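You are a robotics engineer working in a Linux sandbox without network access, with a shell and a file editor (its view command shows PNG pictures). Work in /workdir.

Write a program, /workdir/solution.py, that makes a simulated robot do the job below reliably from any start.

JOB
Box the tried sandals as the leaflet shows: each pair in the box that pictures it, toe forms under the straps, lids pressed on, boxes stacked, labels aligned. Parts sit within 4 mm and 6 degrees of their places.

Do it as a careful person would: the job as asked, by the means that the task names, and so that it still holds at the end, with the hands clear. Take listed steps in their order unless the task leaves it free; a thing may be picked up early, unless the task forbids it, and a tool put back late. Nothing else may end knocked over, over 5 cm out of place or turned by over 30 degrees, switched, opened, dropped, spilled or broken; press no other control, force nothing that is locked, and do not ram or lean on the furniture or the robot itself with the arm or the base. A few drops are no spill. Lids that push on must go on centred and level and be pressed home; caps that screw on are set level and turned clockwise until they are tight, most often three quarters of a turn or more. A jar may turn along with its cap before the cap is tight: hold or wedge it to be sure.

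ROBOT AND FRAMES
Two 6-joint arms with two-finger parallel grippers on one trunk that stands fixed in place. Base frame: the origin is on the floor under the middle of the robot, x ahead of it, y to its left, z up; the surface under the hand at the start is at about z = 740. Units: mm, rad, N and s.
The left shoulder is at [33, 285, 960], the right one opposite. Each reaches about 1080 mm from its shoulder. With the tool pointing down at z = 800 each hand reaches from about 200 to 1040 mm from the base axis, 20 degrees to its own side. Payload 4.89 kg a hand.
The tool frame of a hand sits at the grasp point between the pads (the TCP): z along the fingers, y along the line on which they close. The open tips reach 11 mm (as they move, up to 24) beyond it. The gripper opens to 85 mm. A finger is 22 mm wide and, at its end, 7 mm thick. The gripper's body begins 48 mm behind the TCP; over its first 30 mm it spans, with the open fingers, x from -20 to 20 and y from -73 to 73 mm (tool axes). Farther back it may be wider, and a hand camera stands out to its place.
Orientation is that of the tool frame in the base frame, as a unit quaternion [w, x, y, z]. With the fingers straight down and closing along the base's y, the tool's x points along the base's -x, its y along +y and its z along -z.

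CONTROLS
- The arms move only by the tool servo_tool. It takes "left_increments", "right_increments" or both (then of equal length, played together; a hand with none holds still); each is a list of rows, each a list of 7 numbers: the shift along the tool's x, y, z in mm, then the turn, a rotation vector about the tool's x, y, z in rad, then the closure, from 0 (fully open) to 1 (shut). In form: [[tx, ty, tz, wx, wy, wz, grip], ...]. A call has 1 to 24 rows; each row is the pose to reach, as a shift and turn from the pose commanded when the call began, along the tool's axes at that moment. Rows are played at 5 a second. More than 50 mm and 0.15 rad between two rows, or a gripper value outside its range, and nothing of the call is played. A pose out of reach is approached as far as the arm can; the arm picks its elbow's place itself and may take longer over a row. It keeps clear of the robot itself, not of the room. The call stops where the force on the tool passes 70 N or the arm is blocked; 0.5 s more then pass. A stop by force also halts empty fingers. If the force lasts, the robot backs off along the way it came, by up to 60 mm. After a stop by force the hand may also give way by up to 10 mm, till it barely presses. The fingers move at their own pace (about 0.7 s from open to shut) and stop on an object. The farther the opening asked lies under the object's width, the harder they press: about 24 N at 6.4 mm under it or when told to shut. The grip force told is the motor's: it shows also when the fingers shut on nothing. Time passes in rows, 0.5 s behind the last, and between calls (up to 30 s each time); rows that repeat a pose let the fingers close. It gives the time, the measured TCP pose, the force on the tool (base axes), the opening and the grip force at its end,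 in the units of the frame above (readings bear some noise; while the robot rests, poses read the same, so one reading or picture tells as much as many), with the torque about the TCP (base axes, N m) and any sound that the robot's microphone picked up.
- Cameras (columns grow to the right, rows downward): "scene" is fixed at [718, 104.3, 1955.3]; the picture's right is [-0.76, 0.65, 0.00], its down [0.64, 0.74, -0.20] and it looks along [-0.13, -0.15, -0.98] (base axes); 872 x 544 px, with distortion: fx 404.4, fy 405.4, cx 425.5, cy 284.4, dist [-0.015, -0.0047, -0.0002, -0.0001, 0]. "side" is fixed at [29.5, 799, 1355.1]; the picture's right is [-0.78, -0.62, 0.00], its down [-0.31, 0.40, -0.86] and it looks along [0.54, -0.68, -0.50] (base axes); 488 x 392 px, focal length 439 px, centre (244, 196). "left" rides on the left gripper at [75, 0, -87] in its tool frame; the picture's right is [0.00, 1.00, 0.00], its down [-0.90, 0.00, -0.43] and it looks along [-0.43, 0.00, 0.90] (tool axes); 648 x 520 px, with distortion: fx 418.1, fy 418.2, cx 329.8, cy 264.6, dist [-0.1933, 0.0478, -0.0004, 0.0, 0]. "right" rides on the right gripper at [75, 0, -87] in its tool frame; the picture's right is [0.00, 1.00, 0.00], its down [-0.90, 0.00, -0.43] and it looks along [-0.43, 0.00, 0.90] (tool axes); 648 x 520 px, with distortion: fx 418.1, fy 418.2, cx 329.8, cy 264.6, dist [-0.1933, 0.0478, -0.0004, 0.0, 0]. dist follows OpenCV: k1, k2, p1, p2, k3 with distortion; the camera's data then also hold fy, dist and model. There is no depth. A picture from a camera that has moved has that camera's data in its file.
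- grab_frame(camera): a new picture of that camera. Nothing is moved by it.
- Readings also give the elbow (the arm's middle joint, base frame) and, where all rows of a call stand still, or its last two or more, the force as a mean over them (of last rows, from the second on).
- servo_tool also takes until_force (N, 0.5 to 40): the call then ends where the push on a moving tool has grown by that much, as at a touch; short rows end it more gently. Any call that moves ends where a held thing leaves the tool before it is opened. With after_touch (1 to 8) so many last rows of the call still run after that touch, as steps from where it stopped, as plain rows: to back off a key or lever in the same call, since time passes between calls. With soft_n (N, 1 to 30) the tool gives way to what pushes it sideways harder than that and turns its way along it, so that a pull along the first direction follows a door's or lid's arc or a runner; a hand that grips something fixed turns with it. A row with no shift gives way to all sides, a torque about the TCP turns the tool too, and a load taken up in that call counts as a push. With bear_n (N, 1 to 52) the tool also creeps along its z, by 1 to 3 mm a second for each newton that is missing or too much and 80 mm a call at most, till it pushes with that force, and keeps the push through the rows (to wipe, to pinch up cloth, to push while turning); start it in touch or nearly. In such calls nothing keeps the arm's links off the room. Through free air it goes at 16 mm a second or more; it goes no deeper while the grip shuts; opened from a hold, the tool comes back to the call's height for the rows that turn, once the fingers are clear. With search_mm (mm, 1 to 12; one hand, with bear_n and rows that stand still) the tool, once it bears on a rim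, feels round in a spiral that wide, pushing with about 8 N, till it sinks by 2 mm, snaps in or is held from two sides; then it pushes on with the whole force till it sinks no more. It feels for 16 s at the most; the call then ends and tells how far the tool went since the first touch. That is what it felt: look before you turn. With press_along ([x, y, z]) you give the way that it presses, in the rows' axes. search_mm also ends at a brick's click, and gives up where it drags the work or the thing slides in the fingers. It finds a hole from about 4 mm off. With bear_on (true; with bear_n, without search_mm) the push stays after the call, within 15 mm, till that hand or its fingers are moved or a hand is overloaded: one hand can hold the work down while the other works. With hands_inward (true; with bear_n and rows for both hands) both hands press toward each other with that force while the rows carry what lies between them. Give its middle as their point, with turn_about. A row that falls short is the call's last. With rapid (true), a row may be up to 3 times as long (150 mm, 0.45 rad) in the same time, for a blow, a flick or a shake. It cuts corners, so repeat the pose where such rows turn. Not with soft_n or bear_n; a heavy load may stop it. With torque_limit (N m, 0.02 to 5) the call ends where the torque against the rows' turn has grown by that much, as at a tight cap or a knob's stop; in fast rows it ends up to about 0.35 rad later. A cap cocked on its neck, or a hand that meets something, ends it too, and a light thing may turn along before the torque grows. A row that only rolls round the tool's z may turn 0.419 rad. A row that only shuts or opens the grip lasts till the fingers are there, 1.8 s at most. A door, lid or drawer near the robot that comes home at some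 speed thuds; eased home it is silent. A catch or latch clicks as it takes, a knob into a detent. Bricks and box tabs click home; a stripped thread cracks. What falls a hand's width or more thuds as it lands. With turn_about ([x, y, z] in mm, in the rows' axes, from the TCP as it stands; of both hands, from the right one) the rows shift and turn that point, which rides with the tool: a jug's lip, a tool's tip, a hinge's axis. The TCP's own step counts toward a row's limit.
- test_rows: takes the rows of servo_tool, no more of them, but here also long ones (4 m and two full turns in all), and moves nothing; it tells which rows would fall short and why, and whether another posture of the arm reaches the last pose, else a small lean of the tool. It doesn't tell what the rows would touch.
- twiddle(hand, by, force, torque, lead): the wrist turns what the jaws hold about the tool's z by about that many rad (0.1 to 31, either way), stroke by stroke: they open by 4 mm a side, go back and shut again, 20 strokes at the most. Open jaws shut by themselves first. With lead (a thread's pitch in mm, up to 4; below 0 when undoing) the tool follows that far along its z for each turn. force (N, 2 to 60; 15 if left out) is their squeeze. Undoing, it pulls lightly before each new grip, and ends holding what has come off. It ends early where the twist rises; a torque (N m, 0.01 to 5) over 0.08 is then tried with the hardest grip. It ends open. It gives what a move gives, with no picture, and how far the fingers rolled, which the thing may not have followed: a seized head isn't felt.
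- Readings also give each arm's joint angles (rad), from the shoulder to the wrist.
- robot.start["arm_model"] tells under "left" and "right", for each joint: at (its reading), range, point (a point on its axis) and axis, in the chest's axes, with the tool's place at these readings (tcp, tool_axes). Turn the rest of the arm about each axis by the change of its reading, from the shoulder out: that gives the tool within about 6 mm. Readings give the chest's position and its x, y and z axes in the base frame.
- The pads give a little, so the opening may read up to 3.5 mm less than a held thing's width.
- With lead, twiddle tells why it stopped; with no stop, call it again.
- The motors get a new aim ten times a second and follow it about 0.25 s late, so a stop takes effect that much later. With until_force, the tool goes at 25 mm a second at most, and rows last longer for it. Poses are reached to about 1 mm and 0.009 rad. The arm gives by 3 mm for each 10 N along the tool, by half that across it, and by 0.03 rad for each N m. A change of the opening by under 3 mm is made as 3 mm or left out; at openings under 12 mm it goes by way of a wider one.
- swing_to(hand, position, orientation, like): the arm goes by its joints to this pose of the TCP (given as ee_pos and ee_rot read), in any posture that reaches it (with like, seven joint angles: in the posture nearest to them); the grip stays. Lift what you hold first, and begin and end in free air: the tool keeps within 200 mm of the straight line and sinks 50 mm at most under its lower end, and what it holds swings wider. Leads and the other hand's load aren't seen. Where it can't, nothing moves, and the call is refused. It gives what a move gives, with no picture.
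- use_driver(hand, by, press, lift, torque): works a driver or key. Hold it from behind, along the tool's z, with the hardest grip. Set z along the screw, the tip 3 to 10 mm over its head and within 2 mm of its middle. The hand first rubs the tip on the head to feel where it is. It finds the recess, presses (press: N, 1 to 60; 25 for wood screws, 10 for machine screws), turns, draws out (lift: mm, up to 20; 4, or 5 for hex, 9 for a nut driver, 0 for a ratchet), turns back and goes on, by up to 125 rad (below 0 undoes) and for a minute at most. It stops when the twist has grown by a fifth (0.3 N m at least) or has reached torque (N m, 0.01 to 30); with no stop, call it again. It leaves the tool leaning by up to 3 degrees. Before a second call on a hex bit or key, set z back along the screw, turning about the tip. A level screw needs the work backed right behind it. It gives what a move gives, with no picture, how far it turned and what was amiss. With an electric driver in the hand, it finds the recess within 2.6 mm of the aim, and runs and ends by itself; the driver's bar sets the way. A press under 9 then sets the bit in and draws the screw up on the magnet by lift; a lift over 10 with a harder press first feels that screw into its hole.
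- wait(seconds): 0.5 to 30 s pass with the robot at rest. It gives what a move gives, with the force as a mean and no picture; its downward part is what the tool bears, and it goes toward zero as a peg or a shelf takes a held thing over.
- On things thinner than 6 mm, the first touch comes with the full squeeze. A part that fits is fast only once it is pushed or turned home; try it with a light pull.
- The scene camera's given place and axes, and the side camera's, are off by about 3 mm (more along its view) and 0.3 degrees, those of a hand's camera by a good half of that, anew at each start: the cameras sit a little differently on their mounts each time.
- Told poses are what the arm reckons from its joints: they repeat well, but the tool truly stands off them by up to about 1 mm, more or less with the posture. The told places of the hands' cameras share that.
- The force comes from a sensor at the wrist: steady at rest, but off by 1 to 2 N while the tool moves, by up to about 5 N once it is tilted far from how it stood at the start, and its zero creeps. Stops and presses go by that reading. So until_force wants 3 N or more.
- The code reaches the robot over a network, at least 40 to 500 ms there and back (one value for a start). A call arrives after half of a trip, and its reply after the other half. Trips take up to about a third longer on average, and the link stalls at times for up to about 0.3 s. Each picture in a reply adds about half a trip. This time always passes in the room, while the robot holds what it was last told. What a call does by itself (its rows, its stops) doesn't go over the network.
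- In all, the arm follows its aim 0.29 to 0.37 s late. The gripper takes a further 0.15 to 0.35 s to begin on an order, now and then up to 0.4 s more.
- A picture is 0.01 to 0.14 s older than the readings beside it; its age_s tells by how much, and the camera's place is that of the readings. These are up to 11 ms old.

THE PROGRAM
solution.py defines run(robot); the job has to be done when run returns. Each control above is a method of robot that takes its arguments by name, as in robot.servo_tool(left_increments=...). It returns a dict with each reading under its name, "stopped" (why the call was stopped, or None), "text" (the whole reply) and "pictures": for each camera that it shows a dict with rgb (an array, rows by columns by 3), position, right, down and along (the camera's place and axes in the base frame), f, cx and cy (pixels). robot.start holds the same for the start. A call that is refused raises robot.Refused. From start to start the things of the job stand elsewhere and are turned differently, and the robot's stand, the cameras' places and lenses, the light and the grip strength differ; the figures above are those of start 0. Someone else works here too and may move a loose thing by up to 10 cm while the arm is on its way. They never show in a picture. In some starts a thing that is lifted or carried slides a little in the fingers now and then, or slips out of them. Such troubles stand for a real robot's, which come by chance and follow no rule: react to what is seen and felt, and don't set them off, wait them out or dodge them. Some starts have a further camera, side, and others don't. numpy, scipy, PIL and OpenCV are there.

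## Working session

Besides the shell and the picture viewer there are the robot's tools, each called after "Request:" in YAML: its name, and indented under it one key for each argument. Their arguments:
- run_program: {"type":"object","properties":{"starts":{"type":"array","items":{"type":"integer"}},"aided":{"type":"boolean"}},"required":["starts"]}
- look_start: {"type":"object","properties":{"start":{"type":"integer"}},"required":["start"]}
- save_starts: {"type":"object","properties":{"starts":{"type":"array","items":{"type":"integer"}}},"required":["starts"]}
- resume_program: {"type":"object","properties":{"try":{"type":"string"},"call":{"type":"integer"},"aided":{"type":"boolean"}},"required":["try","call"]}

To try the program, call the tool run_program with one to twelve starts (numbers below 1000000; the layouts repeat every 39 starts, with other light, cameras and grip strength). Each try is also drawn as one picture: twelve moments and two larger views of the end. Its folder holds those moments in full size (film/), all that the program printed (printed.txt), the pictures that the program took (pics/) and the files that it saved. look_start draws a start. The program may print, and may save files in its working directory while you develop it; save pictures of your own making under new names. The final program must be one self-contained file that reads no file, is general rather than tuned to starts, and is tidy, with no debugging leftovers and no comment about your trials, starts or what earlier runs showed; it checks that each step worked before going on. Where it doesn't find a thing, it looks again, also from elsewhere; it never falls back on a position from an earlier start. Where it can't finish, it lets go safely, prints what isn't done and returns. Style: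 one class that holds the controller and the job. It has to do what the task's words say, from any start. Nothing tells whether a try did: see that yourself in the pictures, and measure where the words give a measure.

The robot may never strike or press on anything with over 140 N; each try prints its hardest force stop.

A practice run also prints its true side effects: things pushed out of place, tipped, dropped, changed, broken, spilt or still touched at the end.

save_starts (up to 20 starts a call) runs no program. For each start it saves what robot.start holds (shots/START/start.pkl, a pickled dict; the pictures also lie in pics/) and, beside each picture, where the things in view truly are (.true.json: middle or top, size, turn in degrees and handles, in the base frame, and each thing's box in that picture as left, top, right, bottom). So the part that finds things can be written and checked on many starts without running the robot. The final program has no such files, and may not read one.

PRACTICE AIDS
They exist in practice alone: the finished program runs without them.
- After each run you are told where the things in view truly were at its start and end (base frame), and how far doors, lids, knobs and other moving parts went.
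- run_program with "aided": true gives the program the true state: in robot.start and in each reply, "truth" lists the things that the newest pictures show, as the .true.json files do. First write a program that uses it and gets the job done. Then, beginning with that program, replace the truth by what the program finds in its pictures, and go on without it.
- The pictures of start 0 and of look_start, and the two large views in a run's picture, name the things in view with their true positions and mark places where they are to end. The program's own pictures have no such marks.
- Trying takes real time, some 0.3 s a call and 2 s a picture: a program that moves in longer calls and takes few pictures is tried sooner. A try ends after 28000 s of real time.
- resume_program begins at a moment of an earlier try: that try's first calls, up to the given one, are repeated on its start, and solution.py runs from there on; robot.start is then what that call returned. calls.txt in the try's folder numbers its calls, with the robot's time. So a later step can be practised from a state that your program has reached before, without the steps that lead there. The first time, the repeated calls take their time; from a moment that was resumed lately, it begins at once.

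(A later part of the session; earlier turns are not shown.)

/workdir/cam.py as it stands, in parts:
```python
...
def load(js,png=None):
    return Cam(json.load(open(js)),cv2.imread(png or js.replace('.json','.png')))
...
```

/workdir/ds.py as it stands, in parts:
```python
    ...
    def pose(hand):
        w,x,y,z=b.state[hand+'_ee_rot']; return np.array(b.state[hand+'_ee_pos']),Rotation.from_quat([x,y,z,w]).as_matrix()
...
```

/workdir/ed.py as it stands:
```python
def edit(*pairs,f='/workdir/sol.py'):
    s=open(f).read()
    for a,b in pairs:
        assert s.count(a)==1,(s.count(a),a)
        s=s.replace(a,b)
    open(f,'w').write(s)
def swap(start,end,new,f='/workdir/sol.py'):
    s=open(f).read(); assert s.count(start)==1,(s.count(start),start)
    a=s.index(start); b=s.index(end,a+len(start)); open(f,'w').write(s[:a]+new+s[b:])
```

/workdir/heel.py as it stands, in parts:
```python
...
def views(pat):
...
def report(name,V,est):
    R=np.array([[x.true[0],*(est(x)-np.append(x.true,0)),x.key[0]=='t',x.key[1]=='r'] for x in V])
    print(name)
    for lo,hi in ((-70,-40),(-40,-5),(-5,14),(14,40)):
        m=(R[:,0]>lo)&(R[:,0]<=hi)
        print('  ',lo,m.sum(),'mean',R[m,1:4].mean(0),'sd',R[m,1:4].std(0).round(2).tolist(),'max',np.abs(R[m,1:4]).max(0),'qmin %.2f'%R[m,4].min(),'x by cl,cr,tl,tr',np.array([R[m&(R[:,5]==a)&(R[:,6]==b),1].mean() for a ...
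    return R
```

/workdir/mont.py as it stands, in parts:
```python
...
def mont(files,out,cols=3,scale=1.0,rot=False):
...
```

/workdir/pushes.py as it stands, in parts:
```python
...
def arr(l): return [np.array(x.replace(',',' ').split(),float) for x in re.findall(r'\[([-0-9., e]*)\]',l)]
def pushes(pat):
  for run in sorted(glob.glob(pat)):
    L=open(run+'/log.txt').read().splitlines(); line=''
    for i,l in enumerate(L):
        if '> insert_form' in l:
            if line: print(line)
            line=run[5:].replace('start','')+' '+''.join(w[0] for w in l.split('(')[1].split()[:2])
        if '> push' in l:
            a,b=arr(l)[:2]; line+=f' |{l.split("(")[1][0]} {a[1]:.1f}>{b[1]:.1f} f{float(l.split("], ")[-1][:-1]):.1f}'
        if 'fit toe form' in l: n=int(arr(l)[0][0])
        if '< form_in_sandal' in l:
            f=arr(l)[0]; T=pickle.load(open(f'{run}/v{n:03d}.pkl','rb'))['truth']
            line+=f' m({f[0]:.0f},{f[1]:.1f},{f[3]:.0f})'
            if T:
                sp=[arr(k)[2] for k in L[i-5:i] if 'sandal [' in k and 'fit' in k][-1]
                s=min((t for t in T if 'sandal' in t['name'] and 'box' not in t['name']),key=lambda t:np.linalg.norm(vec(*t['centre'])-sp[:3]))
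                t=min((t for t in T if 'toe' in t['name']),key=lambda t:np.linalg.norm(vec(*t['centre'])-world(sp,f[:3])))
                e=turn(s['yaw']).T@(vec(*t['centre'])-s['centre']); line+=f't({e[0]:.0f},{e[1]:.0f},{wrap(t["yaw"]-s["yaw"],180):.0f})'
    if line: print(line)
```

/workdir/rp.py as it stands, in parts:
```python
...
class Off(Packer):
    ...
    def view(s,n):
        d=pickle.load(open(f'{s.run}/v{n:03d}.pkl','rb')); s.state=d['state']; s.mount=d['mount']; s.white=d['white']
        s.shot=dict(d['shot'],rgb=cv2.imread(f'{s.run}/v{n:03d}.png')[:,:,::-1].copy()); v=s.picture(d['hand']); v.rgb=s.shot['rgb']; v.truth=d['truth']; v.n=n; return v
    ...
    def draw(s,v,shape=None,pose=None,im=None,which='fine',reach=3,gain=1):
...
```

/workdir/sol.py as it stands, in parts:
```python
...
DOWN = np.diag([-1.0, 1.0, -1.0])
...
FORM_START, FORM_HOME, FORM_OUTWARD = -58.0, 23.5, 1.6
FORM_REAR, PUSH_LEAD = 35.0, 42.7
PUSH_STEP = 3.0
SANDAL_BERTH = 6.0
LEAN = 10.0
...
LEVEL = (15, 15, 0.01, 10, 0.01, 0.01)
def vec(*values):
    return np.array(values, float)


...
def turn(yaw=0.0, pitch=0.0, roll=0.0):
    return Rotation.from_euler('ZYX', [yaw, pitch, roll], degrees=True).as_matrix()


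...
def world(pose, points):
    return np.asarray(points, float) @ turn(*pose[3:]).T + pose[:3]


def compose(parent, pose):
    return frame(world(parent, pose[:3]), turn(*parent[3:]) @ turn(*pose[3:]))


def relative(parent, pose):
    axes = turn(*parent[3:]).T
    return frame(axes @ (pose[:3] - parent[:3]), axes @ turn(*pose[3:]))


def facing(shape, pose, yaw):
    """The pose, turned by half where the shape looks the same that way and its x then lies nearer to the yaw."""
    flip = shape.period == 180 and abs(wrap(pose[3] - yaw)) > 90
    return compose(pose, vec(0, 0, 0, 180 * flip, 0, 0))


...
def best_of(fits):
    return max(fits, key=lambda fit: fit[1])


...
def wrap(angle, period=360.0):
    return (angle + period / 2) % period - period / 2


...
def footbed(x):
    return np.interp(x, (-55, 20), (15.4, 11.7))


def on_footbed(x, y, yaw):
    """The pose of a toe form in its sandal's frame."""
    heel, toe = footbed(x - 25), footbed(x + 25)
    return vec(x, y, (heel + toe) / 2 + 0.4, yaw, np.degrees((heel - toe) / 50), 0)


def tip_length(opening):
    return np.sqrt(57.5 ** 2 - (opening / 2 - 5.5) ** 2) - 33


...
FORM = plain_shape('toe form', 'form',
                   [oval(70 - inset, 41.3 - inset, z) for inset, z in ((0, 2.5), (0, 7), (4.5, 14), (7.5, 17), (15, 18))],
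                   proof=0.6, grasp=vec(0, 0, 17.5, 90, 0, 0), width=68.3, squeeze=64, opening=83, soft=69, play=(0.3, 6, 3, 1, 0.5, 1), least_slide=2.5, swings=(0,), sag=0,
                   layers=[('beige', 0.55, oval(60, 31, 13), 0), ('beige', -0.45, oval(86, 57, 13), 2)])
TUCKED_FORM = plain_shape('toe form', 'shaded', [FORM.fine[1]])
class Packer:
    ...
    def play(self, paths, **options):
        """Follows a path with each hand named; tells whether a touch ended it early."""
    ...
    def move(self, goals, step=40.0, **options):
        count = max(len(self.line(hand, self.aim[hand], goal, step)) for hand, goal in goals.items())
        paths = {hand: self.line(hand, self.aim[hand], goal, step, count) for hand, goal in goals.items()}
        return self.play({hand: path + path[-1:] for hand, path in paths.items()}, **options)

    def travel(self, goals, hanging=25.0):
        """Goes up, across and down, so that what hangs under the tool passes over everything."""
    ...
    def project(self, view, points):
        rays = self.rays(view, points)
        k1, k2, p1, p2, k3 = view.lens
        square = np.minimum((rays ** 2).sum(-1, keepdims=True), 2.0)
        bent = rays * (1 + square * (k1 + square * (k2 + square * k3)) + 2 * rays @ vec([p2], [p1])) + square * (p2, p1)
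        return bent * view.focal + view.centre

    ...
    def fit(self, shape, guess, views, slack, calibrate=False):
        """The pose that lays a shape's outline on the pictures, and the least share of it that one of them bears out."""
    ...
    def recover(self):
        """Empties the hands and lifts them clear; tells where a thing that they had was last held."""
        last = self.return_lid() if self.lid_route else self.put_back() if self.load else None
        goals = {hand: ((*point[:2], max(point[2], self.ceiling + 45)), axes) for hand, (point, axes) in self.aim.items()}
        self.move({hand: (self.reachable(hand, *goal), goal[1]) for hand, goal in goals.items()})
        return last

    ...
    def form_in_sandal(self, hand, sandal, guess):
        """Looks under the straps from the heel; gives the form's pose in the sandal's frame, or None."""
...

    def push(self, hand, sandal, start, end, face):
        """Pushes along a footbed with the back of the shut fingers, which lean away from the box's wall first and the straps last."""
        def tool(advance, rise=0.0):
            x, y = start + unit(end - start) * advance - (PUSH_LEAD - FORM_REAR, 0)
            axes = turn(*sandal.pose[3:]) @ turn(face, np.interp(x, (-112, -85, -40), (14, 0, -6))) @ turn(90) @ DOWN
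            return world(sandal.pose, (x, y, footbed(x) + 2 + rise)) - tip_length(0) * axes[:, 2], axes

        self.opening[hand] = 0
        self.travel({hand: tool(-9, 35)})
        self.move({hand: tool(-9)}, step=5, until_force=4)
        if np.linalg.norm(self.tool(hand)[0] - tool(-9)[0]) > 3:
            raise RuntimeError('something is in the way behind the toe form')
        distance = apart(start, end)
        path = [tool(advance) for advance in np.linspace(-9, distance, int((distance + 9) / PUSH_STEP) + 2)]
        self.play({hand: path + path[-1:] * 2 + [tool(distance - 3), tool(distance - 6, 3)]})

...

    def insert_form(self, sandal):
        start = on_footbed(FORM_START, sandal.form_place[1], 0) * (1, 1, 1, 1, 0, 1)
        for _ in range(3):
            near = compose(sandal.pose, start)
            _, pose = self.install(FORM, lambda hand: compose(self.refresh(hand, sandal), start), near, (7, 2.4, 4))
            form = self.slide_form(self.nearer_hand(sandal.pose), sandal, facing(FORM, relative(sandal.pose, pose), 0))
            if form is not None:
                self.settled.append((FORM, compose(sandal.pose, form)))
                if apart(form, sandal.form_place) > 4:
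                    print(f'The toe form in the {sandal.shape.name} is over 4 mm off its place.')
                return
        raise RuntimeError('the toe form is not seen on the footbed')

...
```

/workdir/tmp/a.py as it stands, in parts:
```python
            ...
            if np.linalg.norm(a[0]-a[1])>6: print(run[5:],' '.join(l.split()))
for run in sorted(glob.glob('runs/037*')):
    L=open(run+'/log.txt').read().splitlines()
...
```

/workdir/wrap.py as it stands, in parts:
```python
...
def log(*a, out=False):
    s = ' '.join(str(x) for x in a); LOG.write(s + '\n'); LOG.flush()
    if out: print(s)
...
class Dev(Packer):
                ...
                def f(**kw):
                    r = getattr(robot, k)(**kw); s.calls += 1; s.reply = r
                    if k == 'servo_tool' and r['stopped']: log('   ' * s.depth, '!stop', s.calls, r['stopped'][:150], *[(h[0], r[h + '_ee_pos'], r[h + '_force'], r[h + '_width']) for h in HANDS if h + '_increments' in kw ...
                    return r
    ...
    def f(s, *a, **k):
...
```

```bash
cd /workdir; cat heel.py | head -40; cat > tmp/x.py <<'E'
from pushes import *
ims=[]
for run,idx in (('046_start27',(2,3)),('042_start38',(14,15))):
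    L=open(f'runs/{run}/log.txt').read().splitlines(); o=Off(run)
    I=[i for i,l in enumerate(L) if '< form_in_sandal' in l]
    for k in idx:
        i=I[k]; n=int(arr(L[i-1])[0][0]); v=o.view(n); p=arr(L[i-1])[2]; im=o.draw(v,TUCKED_FORM,p,gain=1.5); c=o.project(v,p[None,:3])[0].astype(int); print(L[i],L[i-1][-70:])
        ims.append(im[max(c[1]-170,0):c[1]+130,c[0]-130:c[0]+130])
mont(ims,'tmp/m.png',4,1.7)
E
python - < tmp/x.py
```

```text
from pushes import *
def views(pat):
  for run in sorted(glob.glob(pat)):
    L=open(run+'/log.txt').read().splitlines()
    for i,l in enumerate(L):
        if '> form_in_sandal' in l:
            k=next(k for k in L[i:] if ' fit ' in k); a=arr(k); w=l.split('(')[1].replace(',','').split()
            o=Off(run); v=o.view(int(a[0][0]))
            if not v.truth: continue
            T=v.truth; sp=a[1]; f=arr(l)[0]
            s=min((t for t in T if 'sandal' in t['name'] and 'box' not in t['name']),key=lambda t:np.linalg.norm(vec(*t['centre'])-sp[:3]))
            t=min((t for t in T if 'toe' in t['name']),key=lambda t:np.linalg.norm(vec(*t['centre'])-world(sp,f[:3])))
            e=turn(s['yaw']).T@(vec(*t['centre'])-s['centre'])
            yield SimpleNamespace(o=o,v=v,run=run,shape=sandal_shape(w[1],1 if w[2]=='left' else -1),sp=sp,f=f,true=vec(e[0],e[1],wrap(t['yaw']-s['yaw'],180)),s=s,t=t,key=w[1][0]+w[2][0])
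def report(name,V,est):
    R=np.array([[x.true[0],*(est(x)-np.append(x.true,0)),x.key[0]=='t',x.key[1]=='r'] for x in V])
    print(name)
    for lo,hi in ((-70,-40),(-40,-5),(-5,14),(14,40)):
        m=(R[:,0]>lo)&(R[:,0]<=hi)
        print('  ',lo,m.sum(),'mean',R[m,1:4].mean(0),'sd',R[m,1:4].std(0).round(2).tolist(),'max',np.abs(R[m,1:4]).max(0),'qmin %.2f'%R[m,4].min(),'x by cl,cr,tl,tr',np.array([R[m&(R[:,5]==a)&(R[:,6]==b),1].mean() for a in (0,1) for b in (0,1)]))
    return R
 < form_in_sandal [ 1.9  0.6 13.2 -2.   2.4 -0.1] 196.5 766.2  -1.5   2.4  -0.1] q 0.53 ERR [-0.7  1.5  0.2] 2.5 ttilt 2
 < form_in_sandal [22.9  0.1 12.6  0.1  1.2  0. ] 196.  765.6   0.7   1.2   0. ] q 0.30 ERR [-1.   1.   0.6] 4.7 ttilt 1
    < form_in_sandal [ 2.8  0.3 13.2  2.1  2.3  0.1]   863.8 -177.8    3.9    2.3] q 0.50 ERR [-0.1 -0.  -0.2] -0.8 ttilt 2
    < form_in_sandal [23.2 -0.6 12.6 -0.2  1.2 -0. ]   862.7 -179.4    2.8    2.2] q 0.30 ERR [ 0.3  1.3 -0.3] -4.4 ttilt 1
```

View /workdir/tmp/m.png

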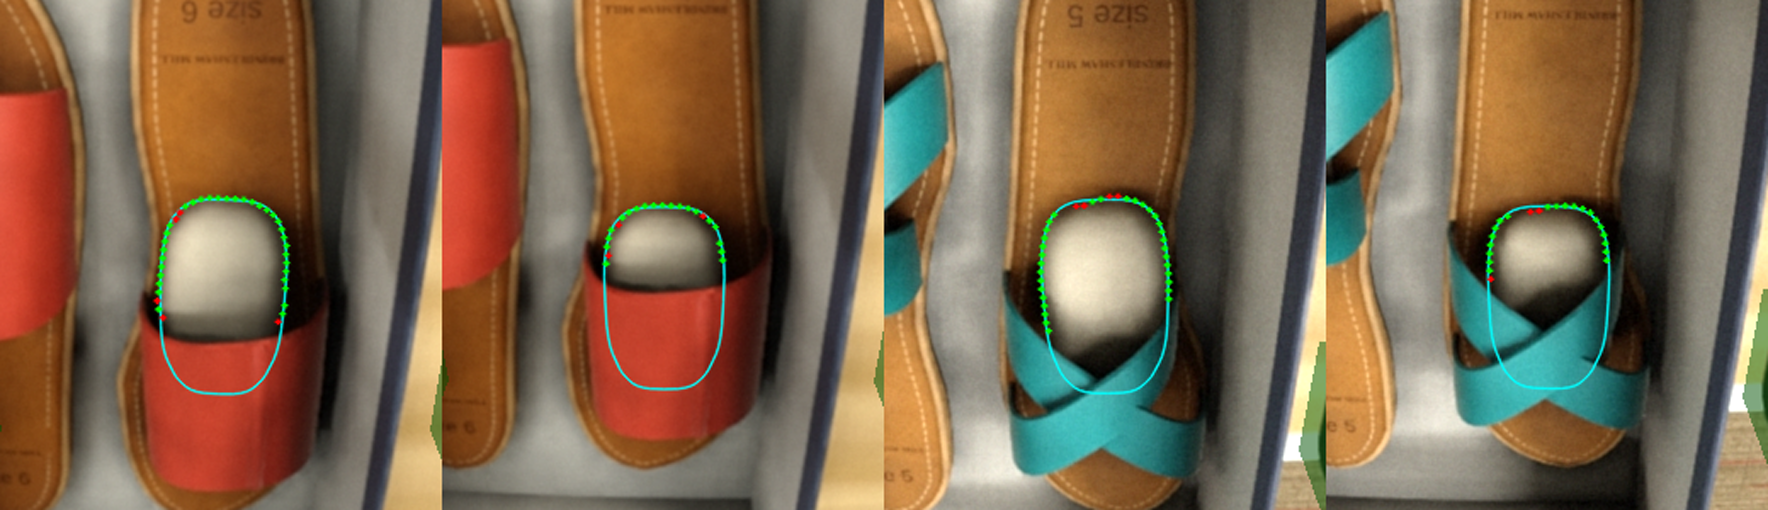

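```bash
cd /workdir; cat > tmp/x.py <<'E'
from heel import *
V=[x for p in ('runs/042*','runs/037*','runs/04[5-7]*') for x in views(p)]
for x in V:
    x.S=x.o.fit(x.shape,x.sp,[x.v],LEVEL)[0]
def mk(slacks,shape=TUCKED_FORM):
    def est(x):
        e=compose(x.S,on_footbed(*x.f[:2],x.f[3]))
        p,q=best_of(x.o.fit(shape,e,[x.v],(6,a,0.05,b,0.1,0.1)) for a,b in slacks); f=facing(FORM,relative(x.S,p),0); return vec(f[0],f[1],f[3],q)
    return est
for name,sl in (('now',((1.5,1.5),(4,4))),('4,4',((4,4),)),('4,10',((4,10),)),('10,30',((10,30),))):
    R=report(name,V,mk(sl)); T=np.array([x.true for x in V])
    print('   slope',[np.polyfit(T[m,2],T[m,2]+R[m,3],1).round(2).tolist() for lo,hi in ((-40,-5),(-5,14),(14,40)) for m in [(T[:,0]>lo)&(T[:,0]<=hi)]])
E
python - < tmp/x.py | sed 's/x by.*//'
```

```text
now
   -70 47 mean [-0.7  0.   0.1] sd [0.55, 0.58, 0.45] max [1.7 1.3 1.5] qmin 0.80 
   -40 47 mean [-1.4  0.1  0.4] sd [0.6, 0.49, 0.83] max [2.5 1.  2.3] qmin 0.59 
   -5 47 mean [-0.9 -0.  -0.3] sd [0.94, 0.6, 1.11] max [2.1 1.6 2.9] qmin 0.38 
   14 48 mean [-1.  -0.  -0.6] sd [1.0, 1.03, 1.93] max [2.5 5.5 5.7] qmin 0.20 
   slope [[0.77, 0.05], [0.77, -0.49], [0.58, -0.82]]
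4,4
   -70 47 mean [-0.7  0.   0.1] sd [0.55, 0.58, 0.43] max [1.7 1.3 1.3] qmin 0.79 
   -40 47 mean [-1.4  0.1  0.4] sd [0.6, 0.49, 0.79] max [2.5 1.  2.3] qmin 0.59 
   -5 47 mean [-0.9  0.1  0.1] sd [0.96, 0.65, 1.4] max [2.1 2.  7.3] qmin 0.37 
   14 48 mean [-1.   0.1 -0.5] sd [0.99, 0.98, 1.9] max [2.5 5.5 5.7] qmin 0.20 
   slope [[0.79, 0.08], [0.81, -0.11], [0.55, -0.72]]
4,10
   -70 47 mean [-0.7  0.   0.1] sd [0.55, 0.58, 0.43] max [1.7 1.3 1.4] qmin 0.78 
   -40 47 mean [-1.4  0.1  0.3] sd [0.59, 0.49, 0.65] max [2.4 1.  2.2] qmin 0.57 
   -5 47 mean [-0.9  0.2  0.7] sd [0.97, 0.76, 2.52] max [2.1 2.2 9.7] qmin 0.34 
   14 48 mean [-1.2  1.4  4.4] sd [0.89, 2.2, 7.29] max [ 2.4  6.2 18.6] qmin 0.21 
   slope [[0.88, 0.08], [0.94, 0.62], [0.42, 4.13]]
10,30
   -70 47 mean [-0.7  0.   0.1] sd [0.55, 0.58, 0.43] max [1.7 1.3 1.4] qmin 0.79 
   -40 47 mean [-1.4  0.1  0.2] sd [0.58, 0.49, 0.64] max [2.4 1.  2.2] qmin 0.57 
   -5 47 mean [-0.9  0.3  0.8] sd [0.97, 0.78, 2.64] max [ 2.1  2.3 10.3] qmin 0.32 
   14 48 mean [-1.3  2.4  7.6] sd [0.83, 2.66, 8.82] max [ 2.5  7.  23.3] qmin 0.21 
   slope [[0.9, 0.09], [0.97, 0.77], [0.53, 7.36]]
```

```bash
cd /workdir; cat > tmp/x.py <<'E'
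from pushes import *
for run in sorted(glob.glob('runs/042*')+glob.glob('runs/037*')+glob.glob('runs/036*')):
    L=open(run+'/log.txt').read().splitlines(); line=''; face=0
    for i,l in enumerate(L):
        if '> insert_form' in l:
            if line: print(line)
            line=''; face=None; key=run[5:].replace('start','')+' '+''.join(w[0] for w in l.split('(')[1].split()[:2])
        if '> push' in l:
            if '042' in run: a,b=arr(l)[:2]; face=float(l.split("], ")[-1][:-1]); c=np.degrees((b-a)[1]/(b-a)[0])
            else: face=c=float(l.split(", ")[-1][:-1])
        if 'fit toe form' in l: n=int(arr(l)[0][0])
        if '< form_in_sandal' in l:
            f=arr(l)[0]; T=pickle.load(open(f'{run}/v{n:03d}.pkl','rb'))['truth']
            if not T: continue
            sp=[arr(k)[2] for k in L[i-5:i] if 'sandal [' in k and 'fit' in k][-1]
            s=min((t for t in T if 'sandal' in t['name'] and 'box' not in t['name']),key=lambda t:np.linalg.norm(vec(*t['centre'])-sp[:3]))
            t=min((t for t in T if 'toe' in t['name']),key=lambda t:np.linalg.norm(vec(*t['centre'])-world(sp,f[:3])))
            y=wrap(t['yaw']-s['yaw'],180); e=turn(s['yaw']).T@(vec(*t['centre'])-s['centre']); ry=e[1]-35*np.radians(y)
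            if face is None: line=('B ' if abs(wrap(t['yaw']-s['yaw']))<90 else 'A ')+key+f' {y:.0f} r{ry:.1f}'
            else: line+=f' |f{face:.1f} c{c:.0f}: rel {y-face:.1f} r{ry:.1f}'
    if line: print(line)
E
python - < tmp/x.py | sort | cut -c1-150
```

```text
A 036_25 cl 0 r1.0 |f0.7 c1: rel -3.7 r1.4 |f1.6 c2: rel -4.6 r0.9 |f3.3 c3: rel -5.3 r2.6
A 036_25 cr -2 r1.2 |f-1.9 c-2: rel -5.1 r1.7 |f0.5 c0: rel -4.5 r1.4 |f2.9 c3: rel -5.9 r2.4
A 037_1 cr -1 r0.6 |f-2.0 c-2: rel -5.0 r0.3 |f1.7 c2: rel -6.7 r1.1 |f3.3 c3: rel -7.3 r2.4
A 037_17 cl -1 r1.6 |f0.9 c1: rel -4.9 r2.9 |f1.2 c1: rel -4.2 r1.8 |f3.3 c3: rel -5.3 r2.8
A 037_17 tr 0 r0.0 |f-1.2 c-1: rel -3.8 r1.1 |f1.0 c1: rel -4.0 r1.8 |f3.3 c3: rel -5.3 r3.2
A 037_22 cl 0 r3.0 |f-2.5 c-2: rel -4.5 r2.3 |f2.5 c2: rel -7.5 r4.1 |f3.3 c3: rel -7.3 r6.4
A 037_22 cr 0 r-2.0 |f0.7 c1: rel -4.7 r-0.6 |f1.4 c1: rel -4.4 r-0.2 |f3.3 c3: rel -5.3 r0.2
A 037_22 tl 0 r3.0 |f-1.1 c-1: rel -4.9 r3.7 |f1.4 c1: rel -5.4 r3.4 |f3.3 c3: rel -5.3 r4.2
A 037_22 tr 0 r-2.0 |f0.9 c1: rel -4.9 r0.4 |f0.3 c0: rel -5.3 r0.1 |f3.3 c3: rel -7.3 r0.4
A 037_25 cl -1 r1.6 |f0.6 c1: rel -5.6 r2.5 |f1.6 c2: rel -4.6 r2.8 |f3.3 c3: rel -4.3 r3.2
A 037_25 cr -1 r-1.4 |f1.4 c1: rel -4.4 r0.4 |f-0.3 c-0: rel -4.7 r1.1 |f3.3 c3: rel -7.3 r1.8
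A 037_25 tl 1 r-0.6 |f1.6 c2: rel -4.6 r0.8 |f2.5 c2: rel -3.5 r-0.4 |f3.3 c3: rel -4.3 r1.6
A 037_25 tr -1 r-1.4 |f0.5 c0: rel -4.5 r-0.2 |f1.0 c1: rel -5.0 r0.4 |f3.3 c3: rel -5.3 r0.8
A 042_11 cr -1 r0.6 |f2.5 c-2: rel -4.5 r0.2 |f3.8 c-3: rel -4.8 r1.6 |f4.2 c-5: rel -5.2 r2.6 |f4.3 c-3: rel -5.3 r2.6
A 042_17 cl -1 r2.6 |f2.5 c-1: rel -5.5 r4.3 |f3.4 c-3: rel -5.4 r5.2 |f4.3 c-5: rel -5.3 r6.2
A 042_27 cl 0 r3.0 |f2.5 c-2: rel -5.5 r4.2 |f4.5 c-5: rel -5.5 r5.5 |f4.9 c-5: rel -4.9 r5.6
A 042_27 cr 0 r1.0 |f2.5 c-3: rel -4.5 r1.8 |f2.9 c-3: rel -4.9 r2.3 |f3.3 c-4: rel -5.3 r2.7
A 042_27 tr 2 r-2.2 |f2.5 c2: rel -4.5 r0.2 |f3.9 c-1: rel -3.9 r1.0 |f4.1 c-5: rel -4.1 r2.0
A 042_32 cr -1 r-1.4 |f2.5 c1: rel -4.5 r-1.2 |f3.7 c-1: rel -4.7 r0.7 |f3.9 c-4: rel -4.9 r1.0
A 042_33 cl -3 r2.8 |f2.5 c-1: rel -5.5 r3.3 |f3.0 c-1: rel -5.0 r4.1 |f4.4 c-4: rel -5.4 r5.2
A 042_33 cr 1 r-3.6 |f2.5 c2: rel -3.5 r-1.8 |f2.9 c-0: rel -4.9 r0.3 |f3.1 c-2: rel -4.1 r0.0
A 042_38 tl 1 r1.4 |f2.5 c-2: rel -4.5 r3.2 |f4.0 c-5: rel -4.0 r3.0 |f4.4 c-4: rel -5.4 r4.6
A 042_38 tr -1 r-0.4 |f2.5 c-2: rel 0.5 r-0.8 |f0.8 c-3: rel 2.2 r-1.8 |f-0.9 c-2: rel 5.9 r-2.1
B 036_1 cl -1 r4.6 |f-2.5 c-2: rel -3.5 r1.7 |f2.5 c2: rel -6.5 r2.4 |f3.3 c3: rel -6.3 r2.8
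B 036_4 cl 1 r0.4 |f1.0 c1: rel -1.0 r0.0 |f1.7 c2: rel -0.7 r1.4 |f1.1 c1: rel -1.1 r2.0
B 036_4 cr 0 r1.0 |f-1.4 c-1: rel -1.6 r0.3 |f0.6 c1: rel -0.6 r0.9 |f-0.0 c-0: rel -1.0 r1.2
B 037_1 cl -1 r3.6 |f-1.5 c-2: rel -0.5 r1.6 |f1.8 c2: rel -0.8 r1.3 |f1.8 c2: rel -0.8 r2.0
B 037_1 tl -1 r2.6 |f-1.1 c-1: rel 0.1 r0.6 |f1.5 c2: rel -0.5 r2.4 |f2.1 c2: rel -0.1 r3.8
B 037_1 tr -2 r1.2 |f-0.3 c-0: rel -0.7 r0.6 |f-1.8 c-2: rel -1.2 r-1.2 |f0.4 c0: rel -1.4 r-1.4
B 037_17 cr 0 r0.0 |f-1.2 c-1: rel 2.2 r-1.6 |f0.7 c1: rel 0.3 r-1.6 |f0.7 c1: rel -0.7 r-0.0
B 037_17 tl -1 r1.6 |f-0.5 c-1: rel -0.5 r0.6 |f1.4 c1: rel -0.4 r1.4 |f1.0 c1: rel 0.0 r2.4
B 037_38 cl 0 r2.0 |f-0.8 c-1: rel -5.2 r1.7 |f2.5 c2: rel -6.5 r2.4 |f3.3 c3: rel -6.3 r3.8
B 037_38 cr -1 r-0.4 |f0.9 c1: rel -0.9 r-2.0 |f0.9 c1: rel -1.9 r-1.4 |f1.2 c1: rel -1.2 r-1.0
B 037_4 cl 0 r3.0 |f-0.7 c-1: rel -5.3 r2.1 |f2.5 c2: rel -6.5 r3.4 |f3.3 c3: rel -5.3 r3.8
B 037_4 cr 1 r-1.6 |f-1.0 c-1: rel -3.0 r-0.6 |f1.3 c1: rel -2.3 r1.6 |f1.7 c2: rel -3.7 r2.2
B 037_4 tl 1 r-0.6 |f1.9 c2: rel -0.9 r-1.2 |f2.2 c2: rel -0.2 r0.7 |f0.5 c1: rel 0.5 r1.0
B 037_4 tr -1 r-3.4 |f2.5 c2: rel -3.5 r-1.4 |f0.2 c0: rel -0.2 r-1.0 |f0.5 c1: rel -0.5 r-0.0
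B 042_11 cl 0 r1.0 |f2.5 c0: rel -0.5 r0.2 |f1.7 c0: rel -0.7 r1.3 |f1.6 c-3: rel -0.6 r1.9
B 042_11 tl 1 r1.4 |f2.5 c-0: rel -0.5 r0.8 |f1.4 c1: rel -0.4 r2.4 |f1.3 c-1: rel -0.3 r2.4
B 042_11 tr -1 r0.6 |f2.5 c-3: rel -0.5 r-1.2 |f1.3 c-1: rel -0.3 r-0.6 |f0.8 c-2: rel 0.2 r0.4
B 042_17 cr 1 r-3.6 |f2.5 c4: rel -1.5 r-1.6 |f1.5 c1: rel -1.5 r-1.0 |f1.1 c-1: rel -1.1 r-1.0
B 042_17 tl 0 r1.0 |f2.5 c0: rel -1.5 r-0.2 |f1.5 c2: rel -0.5 r1.3 |f1.5 c-3: rel -1.5 r1.6
B 042_17 tr 0 r-3.0 |f2.5 c3: rel -5.5 r-0.8 |f4.3 c-0: rel -5.3 r-1.5 |f4.7 c0: rel -1.7 r-1.3
B 042_27 tl 0 r1.0 |f2.5 c1: rel -0.5 r0.2 |f0.9 c4: rel -0.9 r0.9 |f0.9 c1: rel -0.9 r1.6
B 042_32 cl 0 r3.0 |f2.5 c-3: rel -0.5 r1.2 |f1.1 c0: rel -0.1 r2.3 |f1.4 c-4: rel -1.4 r2.6
B 042_32 tl 1 r0.4 |f2.5 c0: rel -1.5 r1.4 |f2.4 c-1: rel -0.4 r1.8 |f2.4 c-4: rel -0.4 r2.8
B 042_32 tr 0 r-0.0 |f2.5 c-1: rel -1.5 r-0.6 |f2.1 c-1: rel -0.1 r-1.2 |f1.2 c-1: rel -0.2 r-0.6
B 042_38 cl 1 r0.4 |f2.5 c2: rel -1.5 r-0.6 |f2.0 c3: rel -0.0 r1.8 |f1.9 c-2: rel 0.1 r1.8
B 042_38 cr 0 r1.0 |f2.5 c-5: rel 3.5 r-0.1 |f-0.9 c-4: rel 4.9 r1.6 |f-3.1 c-5: rel 7.1 r1.0
```

```bash
cd /workdir; cat > tmp/x.py <<'E'
from ed import *
edit(("PUSH_STEP = 3.0\n",""),("FORM_REAR, PUSH_LEAD = 35.0, 42.7","FORM_REAR, FORM_SKEW, FORM_ASIDE, PUSH_LEAD = 35.0, -3.0, -2.5, 42.7"))
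swap("    def push(self, hand, sandal, start, end, face):","    def insert_form(self, sandal):",'''    def push(self, hand, sandal, start, course, distance):
        """Pushes along a footbed with the back of the shut fingers, which lean away from the box's wall first and the straps last."""
        def tool(advance, rise=0.0):
            x, y, _ = start + turn(course)[:, 0] * (advance - PUSH_LEAD + FORM_REAR)
            axes = turn(*sandal.pose[3:]) @ turn(course, np.interp(x, (-112, -85, -40), (14, 0, -6))) @ turn(90) @ DOWN
            return world(sandal.pose, (x, y, footbed(x) + 2 + rise)) - tip_length(0) * axes[:, 2], axes

        self.opening[hand] = 0
        self.travel({hand: tool(-9, 35)})
        self.move({hand: tool(-9)}, step=5, until_force=4)
        if np.linalg.norm(self.tool(hand)[0] - tool(-9)[0]) > 3:
            raise RuntimeError('something is in the way behind the toe form')
        path = [tool(advance) for advance in np.linspace(-9, distance, int(distance / 3) + 5)]
        self.play({hand: path + path[-1:] * 2 + [tool(distance - 3), tool(distance - 6, 3)]})

    def slide_form(self, hand, sandal, form):
        """Pushes a form under the straps in stages; None if it is lost from sight.

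        A form's end is not quite square, so it runs at a skew to the fingers. Each push allows for the skew seen so far.
        """
        skew, lag, course = FORM_SKEW, 0.0, None
        for _ in range(8):
            expected, form = form, self.form_in_sandal(hand, sandal, form)
            if form is None or form[0] > sandal.form_place[0] - 1.5:
                return form
            if course is not None:
                lag = np.clip(lag + 0.8 * (expected[0] - form[0]), -3, 4)
                skew = np.clip(form[3] - course, -8, 7)
            rear, distance = world(form, (-FORM_REAR, 0, 0)), sandal.form_place[0] - form[0]
            miss, lever = rear[1] + FORM_REAR * np.radians(skew) - sandal.form_place[1], np.radians(distance + FORM_REAR)
            course = np.clip(-(miss * lever + 0.3 * skew) / (lever ** 2 + 0.3), -4 - skew, 4 - skew)
            distance = min(distance - 20, 33) if distance > 28 else distance
            try:
                self.push(hand, sandal, rear, course, max(distance + lag, 1))
                sway = distance * np.radians(course) + FORM_REAR * np.radians(course + skew)
                form = vec(form[0] + distance, rear[1] + sway, 0, course + skew, 0, 0)
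            except RuntimeError:
                self.recover()
                course = None
        raise RuntimeError('the toe form does not go under the straps')

''')
edit(("on_footbed(FORM_START, sandal.form_place[1], 0)","on_footbed(FORM_START, sandal.form_place[1] + FORM_ASIDE, -0.5)"))
edit(("""a,b=arr(l)[:2]; line+=f' |{l.split("(")[1][0]} {a[1]:.1f}>{b[1]:.1f} f{float(l.split("], ")[-1][:-1]):.1f}'""",
"""line+=f' |f{float(l.split("], ")[-1].split(",")[0]):.1f}'"""),f='pushes.py')
E
python - < tmp/x.py; cat sol.py wrap.py > solution.py
```

```text
(no output)
```

Request:
run_program:
  starts: [27,33,2,9,14,20]
  aided: true

```text
start 27: the program ran to its end; ended at 1255 s after 449 calls; force stops 0; side effects: none; picture: runs/048_start27/film.png
truly, at the start (base frame, mm): coral slide sandal middle [513.0, -340.0, 775.0], turned -3.0 degrees; toe form middle [718.0, 457.0, 758.0], turned 65.0 degrees; coral slide sandal middle [537.0, 320.0, 775.0], turned 177.0 degrees; toe form middle [685.0, -382.0, 758.0], turned -13.0 degrees; lagoon sandal box middle [540.0, -63.0, 797.0], turned -90.0 degrees; teal cross-strap sandal middle [513.0, 430.0, 774.0], turned -177.0 degrees; toe form middle [868.0, 453.0, 758.0], turned 143.0 degrees; teal cross-strap sandal middle [537.0, -230.0, 774.0], turned 3.0 degrees; toe form middle [844.0, -401.0, 757.0], turned 78.0 degrees; navy box lid middle [812.0, 217.0, 763.0], turned 180.0 degrees; navy box lid middle [812.0, -127.0, 763.0], turned 180.0 degrees; coral sandal box middle [540.0, 153.0, 797.0], turned -90.0 degrees; number one cube middle [680.0, -484.0, 754.0], turned -88.0 degrees; returns board middle [640.0, 45.0, 744.0], turned -90.0 degrees; number nine cube middle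 [742.0, -484.0, 754.0], turned -89.0 degrees; number three cube middle [804.0, -484.0, 754.0], turned -92.0 degrees
truly, at the end (base frame, mm): coral slide sandal middle [540.0, 195.0, 779.0], turned 1.0 degrees; toe form middle [566.0, 197.0, 872.0], turned 2.0 degrees; lagoon sandal box middle [542.0, 152.0, 895.0], turned -90.0 degrees; teal cross-strap sandal middle [541.0, 196.0, 876.0], turned 0.0 degrees; toe form middle [516.0, 110.0, 774.0], turned -3.0 degrees; teal cross-strap sandal middle [542.0, 110.0, 876.0], turned -180.0 degrees; toe form middle [517.0, 111.0, 872.0], turned -1.0 degrees; navy box lid middle [541.0, 152.0, 833.0], turned -90.0 degrees; navy box lid middle [542.0, 152.0, 931.0], turned -90.0 degrees
calls 449 pictures 130 time 1254 cpu 51

start 33: the program ran to its end; ended at 1220 s after 469 calls; force stops 0; side effects: none; picture: runs/048_start33/film.png
truly, at the start (base frame, mm): coral slide sandal middle [360.0, -457.0, 774.0], turned -151.0 degrees; toe form middle [581.0, 417.0, 758.0], turned -69.0 degrees; coral slide sandal middle [437.0, 270.0, 775.0], turned 177.0 degrees; toe form middle [549.0, -450.0, 757.0], turned -48.0 degrees; lagoon sandal box middle [440.0, -113.0, 797.0], turned -90.0 degrees; teal cross-strap sandal middle [413.0, 380.0, 774.0], turned -177.0 degrees; toe form middle [797.0, 402.0, 758.0], turned 178.0 degrees; teal cross-strap sandal middle [437.0, -280.0, 774.0], turned 3.0 degrees; toe form middle [785.0, -455.0, 756.0], turned 82.0 degrees; navy box lid middle [712.0, 167.0, 763.0], turned 180.0 degrees; navy box lid middle [712.0, -177.0, 763.0], turned 180.0 degrees; coral sandal box middle [440.0, 103.0, 797.0], turned -90.0 degrees; returns board middle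 [540.0, -5.0, 744.0], turned -90.0 degrees; number one cube middle [580.0, -534.0, 754.0], turned -88.0 degrees; number nine cube middle [642.0, -534.0, 754.0], turned -89.0 degrees; number three cube middle [704.0, -534.0, 754.0], turned -92.0 degrees
truly, at the end (base frame, mm): coral slide sandal middle [439.0, 146.0, 779.0], turned 1.0 degrees; toe form middle [466.0, 142.0, 774.0], turned -3.0 degrees; coral slide sandal middle [441.0, 61.0, 779.0], turned 180.0 degrees; lagoon sandal box middle [441.0, 104.0, 895.0], turned -90.0 degrees; teal cross-strap sandal middle [440.0, 148.0, 876.0], turned 0.0 degrees; toe form middle [416.0, 62.0, 774.0], turned -1.0 degrees; toe form middle [417.0, 62.0, 872.0], turned 0.0 degrees; navy box lid middle [441.0, 103.0, 833.0], turned -90.0 degrees; navy box lid middle [441.0, 104.0, 931.0], turned -90.0 degrees; number one cube middle [580.0, -534.0, 754.0], turned -88.0 degrees; number nine cube middle [580.0, -596.0, 754.0], turned -94.0 degrees; number two cube middle [580.0, -658.0, 754.0], turned -85.0 degrees; number nine cube middle [580.0, -720.0, 754.0], turned -90.0 degrees
   EXC in pick c326 v103: the toe form has moved
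calls 469 pictures 141 time 1220 cpu 52

start 2: the program ran to its end; ended at 1133 s after 450 calls; force stops 0; side effects: none; picture: runs/048_start2/film.png
truly, at the start (base frame, mm): coral slide sandal middle [413.0, -439.0, 775.0], turned -3.0 degrees; toe form middle [635.0, 385.0, 758.0], turned 125.0 degrees; coral slide sandal middle [437.0, 221.0, 775.0], turned 177.0 degrees; toe form middle [624.0, -484.0, 758.0], turned -71.0 degrees; lagoon sandal box middle [440.0, -163.0, 797.0], turned -90.0 degrees; teal cross-strap sandal middle [437.0, 357.0, 774.0], turned 172.0 degrees; toe form middle [796.0, 353.0, 758.0], turned -87.0 degrees; teal cross-strap sandal middle [437.0, -330.0, 774.0], turned 3.0 degrees; toe form middle [774.0, -455.0, 758.0], turned 153.0 degrees; navy box lid middle [712.0, 117.0, 763.0], turned -180.0 degrees; navy box lid middle [712.0, -227.0, 763.0], turned -180.0 degrees; coral sandal box middle [440.0, 53.0, 797.0], turned -90.0 degrees; returns board middle [540.0, -55.0, 744.0], turned -90.0 degrees; number one cube middle [580.0, -584.0, 754.0], turned -88.0 degrees; number nine cube middle [642.0, -584.0, 754.0], turned -89.0 degrees; number three cube middle [704.0, -584.0, 754.0], turned -92.0 degrees
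truly, at the end (base frame, mm): coral slide sandal middle [441.0, 95.0, 779.0], turned 1.0 degrees; toe form middle [466.0, 96.0, 774.0], turned 178.0 degrees; coral slide sandal middle [441.0, 10.0, 779.0], turned 180.0 degrees; toe form middle [465.0, 99.0, 872.0], turned 1.0 degrees; lagoon sandal box middle [440.0, 53.0, 895.0], turned -90.0 degrees; teal cross-strap sandal middle [440.0, 97.0, 876.0], turned 1.0 degrees; toe form middle [416.0, 10.0, 774.0], turned -179.0 degrees; toe form middle [417.0, 11.0, 872.0], turned -2.0 degrees; navy box lid middle [441.0, 53.0, 833.0], turned -90.0 degrees; navy box lid middle [440.0, 53.0, 931.0], turned -90.0 degrees; number one cube middle [580.0, -584.0, 754.0], turned -88.0 degrees; number nine cube middle [580.0, -646.0, 754.0], turned -94.0 degrees; number two cube middle [580.0, -708.0, 754.0], turned -85.0 degrees
calls 450 pictures 134 time 1133 cpu 52

start 9: the program ran to its end; ended at 1132 s after 454 calls; force stops 0; side effects: none; picture: runs/048_start9/film.png
truly, at the start (base frame, mm): coral slide sandal middle [513.0, -440.0, 775.0], turned -3.0 degrees; toe form middle [701.0, 374.0, 758.0], turned -4.0 degrees; coral slide sandal middle [537.0, 220.0, 775.0], turned 177.0 degrees; toe form middle [704.0, -463.0, 758.0], turned 102.0 degrees; lagoon sandal box middle [540.0, -163.0, 797.0], turned -90.0 degrees; teal cross-strap sandal middle [513.0, 330.0, 774.0], turned -177.0 degrees; toe form middle [841.0, 378.0, 758.0], turned -5.0 degrees; teal cross-strap sandal middle [537.0, -330.0, 774.0], turned 3.0 degrees; toe form middle [891.0, -487.0, 758.0], turned 113.0 degrees; navy box lid middle [812.0, 117.0, 763.0], turned 180.0 degrees; navy box lid middle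 [812.0, -227.0, 763.0], turned 180.0 degrees; coral sandal box middle [540.0, 53.0, 797.0], turned -90.0 degrees; returns board middle [640.0, -55.0, 744.0], turned -90.0 degrees
truly, at the end (base frame, mm): coral slide sandal middle [540.0, 96.0, 779.0], turned 0.0 degrees; toe form middle [565.0, 96.0, 774.0], turned 1.0 degrees; toe form middle [565.0, 96.0, 872.0], turned 178.0 degrees; lagoon sandal box middle [540.0, 51.0, 895.0], turned -91.0 degrees; teal cross-strap sandal middle [539.0, 95.0, 876.0], turned 0.0 degrees; toe form middle [517.0, 15.0, 774.0], turned 177.0 degrees; teal cross-strap sandal middle [540.0, 8.0, 876.0], turned 179.0 degrees; toe form middle [516.0, 10.0, 872.0], turned -3.0 degrees; navy box lid middle [541.0, 52.0, 833.0], turned -90.0 degrees; navy box lid middle [540.0, 51.0, 931.0], turned -90.0 degrees
calls 454 pictures 138 time 1132 cpu 51

start 14: the program ran to its end; ended at 1208 s after 468 calls; force stops 0; side effects: none; picture: runs/048_start14/film.png
truly, at the start (base frame, mm): coral slide sandal middle [454.0, -471.0, 775.0], turned 0.0 degrees; toe form middle [637.0, 324.0, 758.0], turned -79.0 degrees; coral slide sandal middle [487.0, 221.0, 775.0], turned 177.0 degrees; toe form middle [633.0, -427.0, 758.0], turned -27.0 degrees; lagoon sandal box middle [490.0, -163.0, 797.0], turned -90.0 degrees; teal cross-strap sandal middle [440.0, 354.0, 774.0], turned -176.0 degrees; toe form middle [721.0, 343.0, 758.0], turned -138.0 degrees; teal cross-strap sandal middle [487.0, -330.0, 774.0], turned 3.0 degrees; toe form middle [802.0, -492.0, 758.0], turned -11.0 degrees; navy box lid middle [762.0, 117.0, 763.0], turned -180.0 degrees; navy box lid middle [762.0, -227.0, 763.0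], turned -180.0 degrees; coral sandal box middle [490.0, 53.0, 797.0], turned -90.0 degrees; number one cube middle [630.0, -584.0, 754.0], turned -88.0 degrees; number nine cube middle [692.0, -584.0, 754.0], turned -89.0 degrees; returns board middle [590.0, -55.0, 744.0], turned -90.0 degrees; number three cube middle [754.0, -584.0, 754.0], turned -92.0 degrees
truly, at the end (base frame, mm): coral slide sandal middle [491.0, 96.0, 779.0], turned 1.0 degrees; toe form middle [516.0, 95.0, 774.0], turned 1.0 degrees; toe form middle [515.0, 99.0, 872.0], turned 1.0 degrees; lagoon sandal box middle [491.0, 54.0, 895.0], turned -90.0 degrees; teal cross-strap sandal middle [492.0, 98.0, 876.0], turned 0.0 degrees; toe form middle [467.0, 11.0, 774.0], turned -177.0 degrees; teal cross-strap sandal middle [491.0, 12.0, 876.0], turned -180.0 degrees; toe form middle [467.0, 12.0, 872.0], turned -3.0 degrees; navy box lid middle [491.0, 53.0, 833.0], turned -90.0 degrees; navy box lid middle [491.0, 54.0, 931.0], turned -90.0 degrees; number one cube middle [630.0, -584.0, 754.0], turned -88.0 degrees
   EXC in set_down c295 v95: stopped in row 14 (right hand): the held thing left the tool; the commanded pose is now the measured one
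calls 468 pictures 140 time 1208 cpu 53

start 20: the program ran to its end; ended at 1181 s after 448 calls; force stops 0; side effects: none; picture: runs/048_start20/film.png
truly, at the start (base frame, mm): coral slide sandal middle [413.0, -390.0, 775.0], turned -3.0 degrees; toe form middle [635.0, 434.0, 758.0], turned 161.0 degrees; coral slide sandal middle [437.0, 270.0, 775.0], turned 177.0 degrees; toe form middle [638.0, -367.0, 758.0], turned -3.0 degrees; lagoon sandal box middle [440.0, -113.0, 797.0], turned -90.0 degrees; teal cross-strap sandal middle [413.0, 380.0, 774.0], turned -177.0 degrees; toe form middle [757.0, 399.0, 758.0], turned -153.0 degrees; teal cross-strap sandal middle [437.0, -280.0, 774.0], turned 3.0 degrees; toe form middle [804.0, -383.0, 758.0], turned -4.0 degrees; navy box lid middle [712.0, 167.0, 763.0], turned 180.0 degrees; navy box lid middle [712.0, -177.0, 763.0], turned 180.0 degrees; coral sandal box middle [440.0, 103.0, 797.0], turned -90.0 degrees; number nine cube middle [642.0, -534.0, 754.0], turned -89.0 degrees; number one cube middle [580.0, -534.0, 754.0], turned -88.0 degrees; number three cube middle [704.0, -534.0, 754.0], turned -92.0 degrees; number two cube middle [642.0, -596.0, 754.0], turned -98.0 degrees
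truly, at the end (base frame, mm): coral slide sandal middle [439.0, 145.0, 779.0], turned 1.0 degrees; toe form middle [464.0, 147.0, 774.0], turned 179.0 degrees; toe form middle [466.0, 146.0, 872.0], turned 178.0 degrees; lagoon sandal box middle [441.0, 101.0, 895.0], turned -90.0 degrees; teal cross-strap sandal middle [440.0, 145.0, 876.0], turned 1.0 degrees; toe form middle [417.0, 58.0, 774.0], turned -177.0 degrees; teal cross-strap sandal middle [442.0, 58.0, 876.0], turned -180.0 degrees; toe form middle [417.0, 59.0, 872.0], turned -1.0 degrees; navy box lid middle [440.0, 102.0, 833.0], turned -90.0 degrees; navy box lid middle [441.0, 101.0, 931.0], turned -89.0 degrees; number one cube middle [580.0, -534.0, 754.0], turned -88.0 degrees; number nine cube middle [580.0, -596.0, 754.0], turned -94.0 degrees; number two cube middle [580.0, -658.0, 754.0], turned -85.0 degrees; number nine cube middle [580.0, -720.0, 754.0], turned -90.0 degrees
calls 448 pictures 133 time 1181 cpu 52
```

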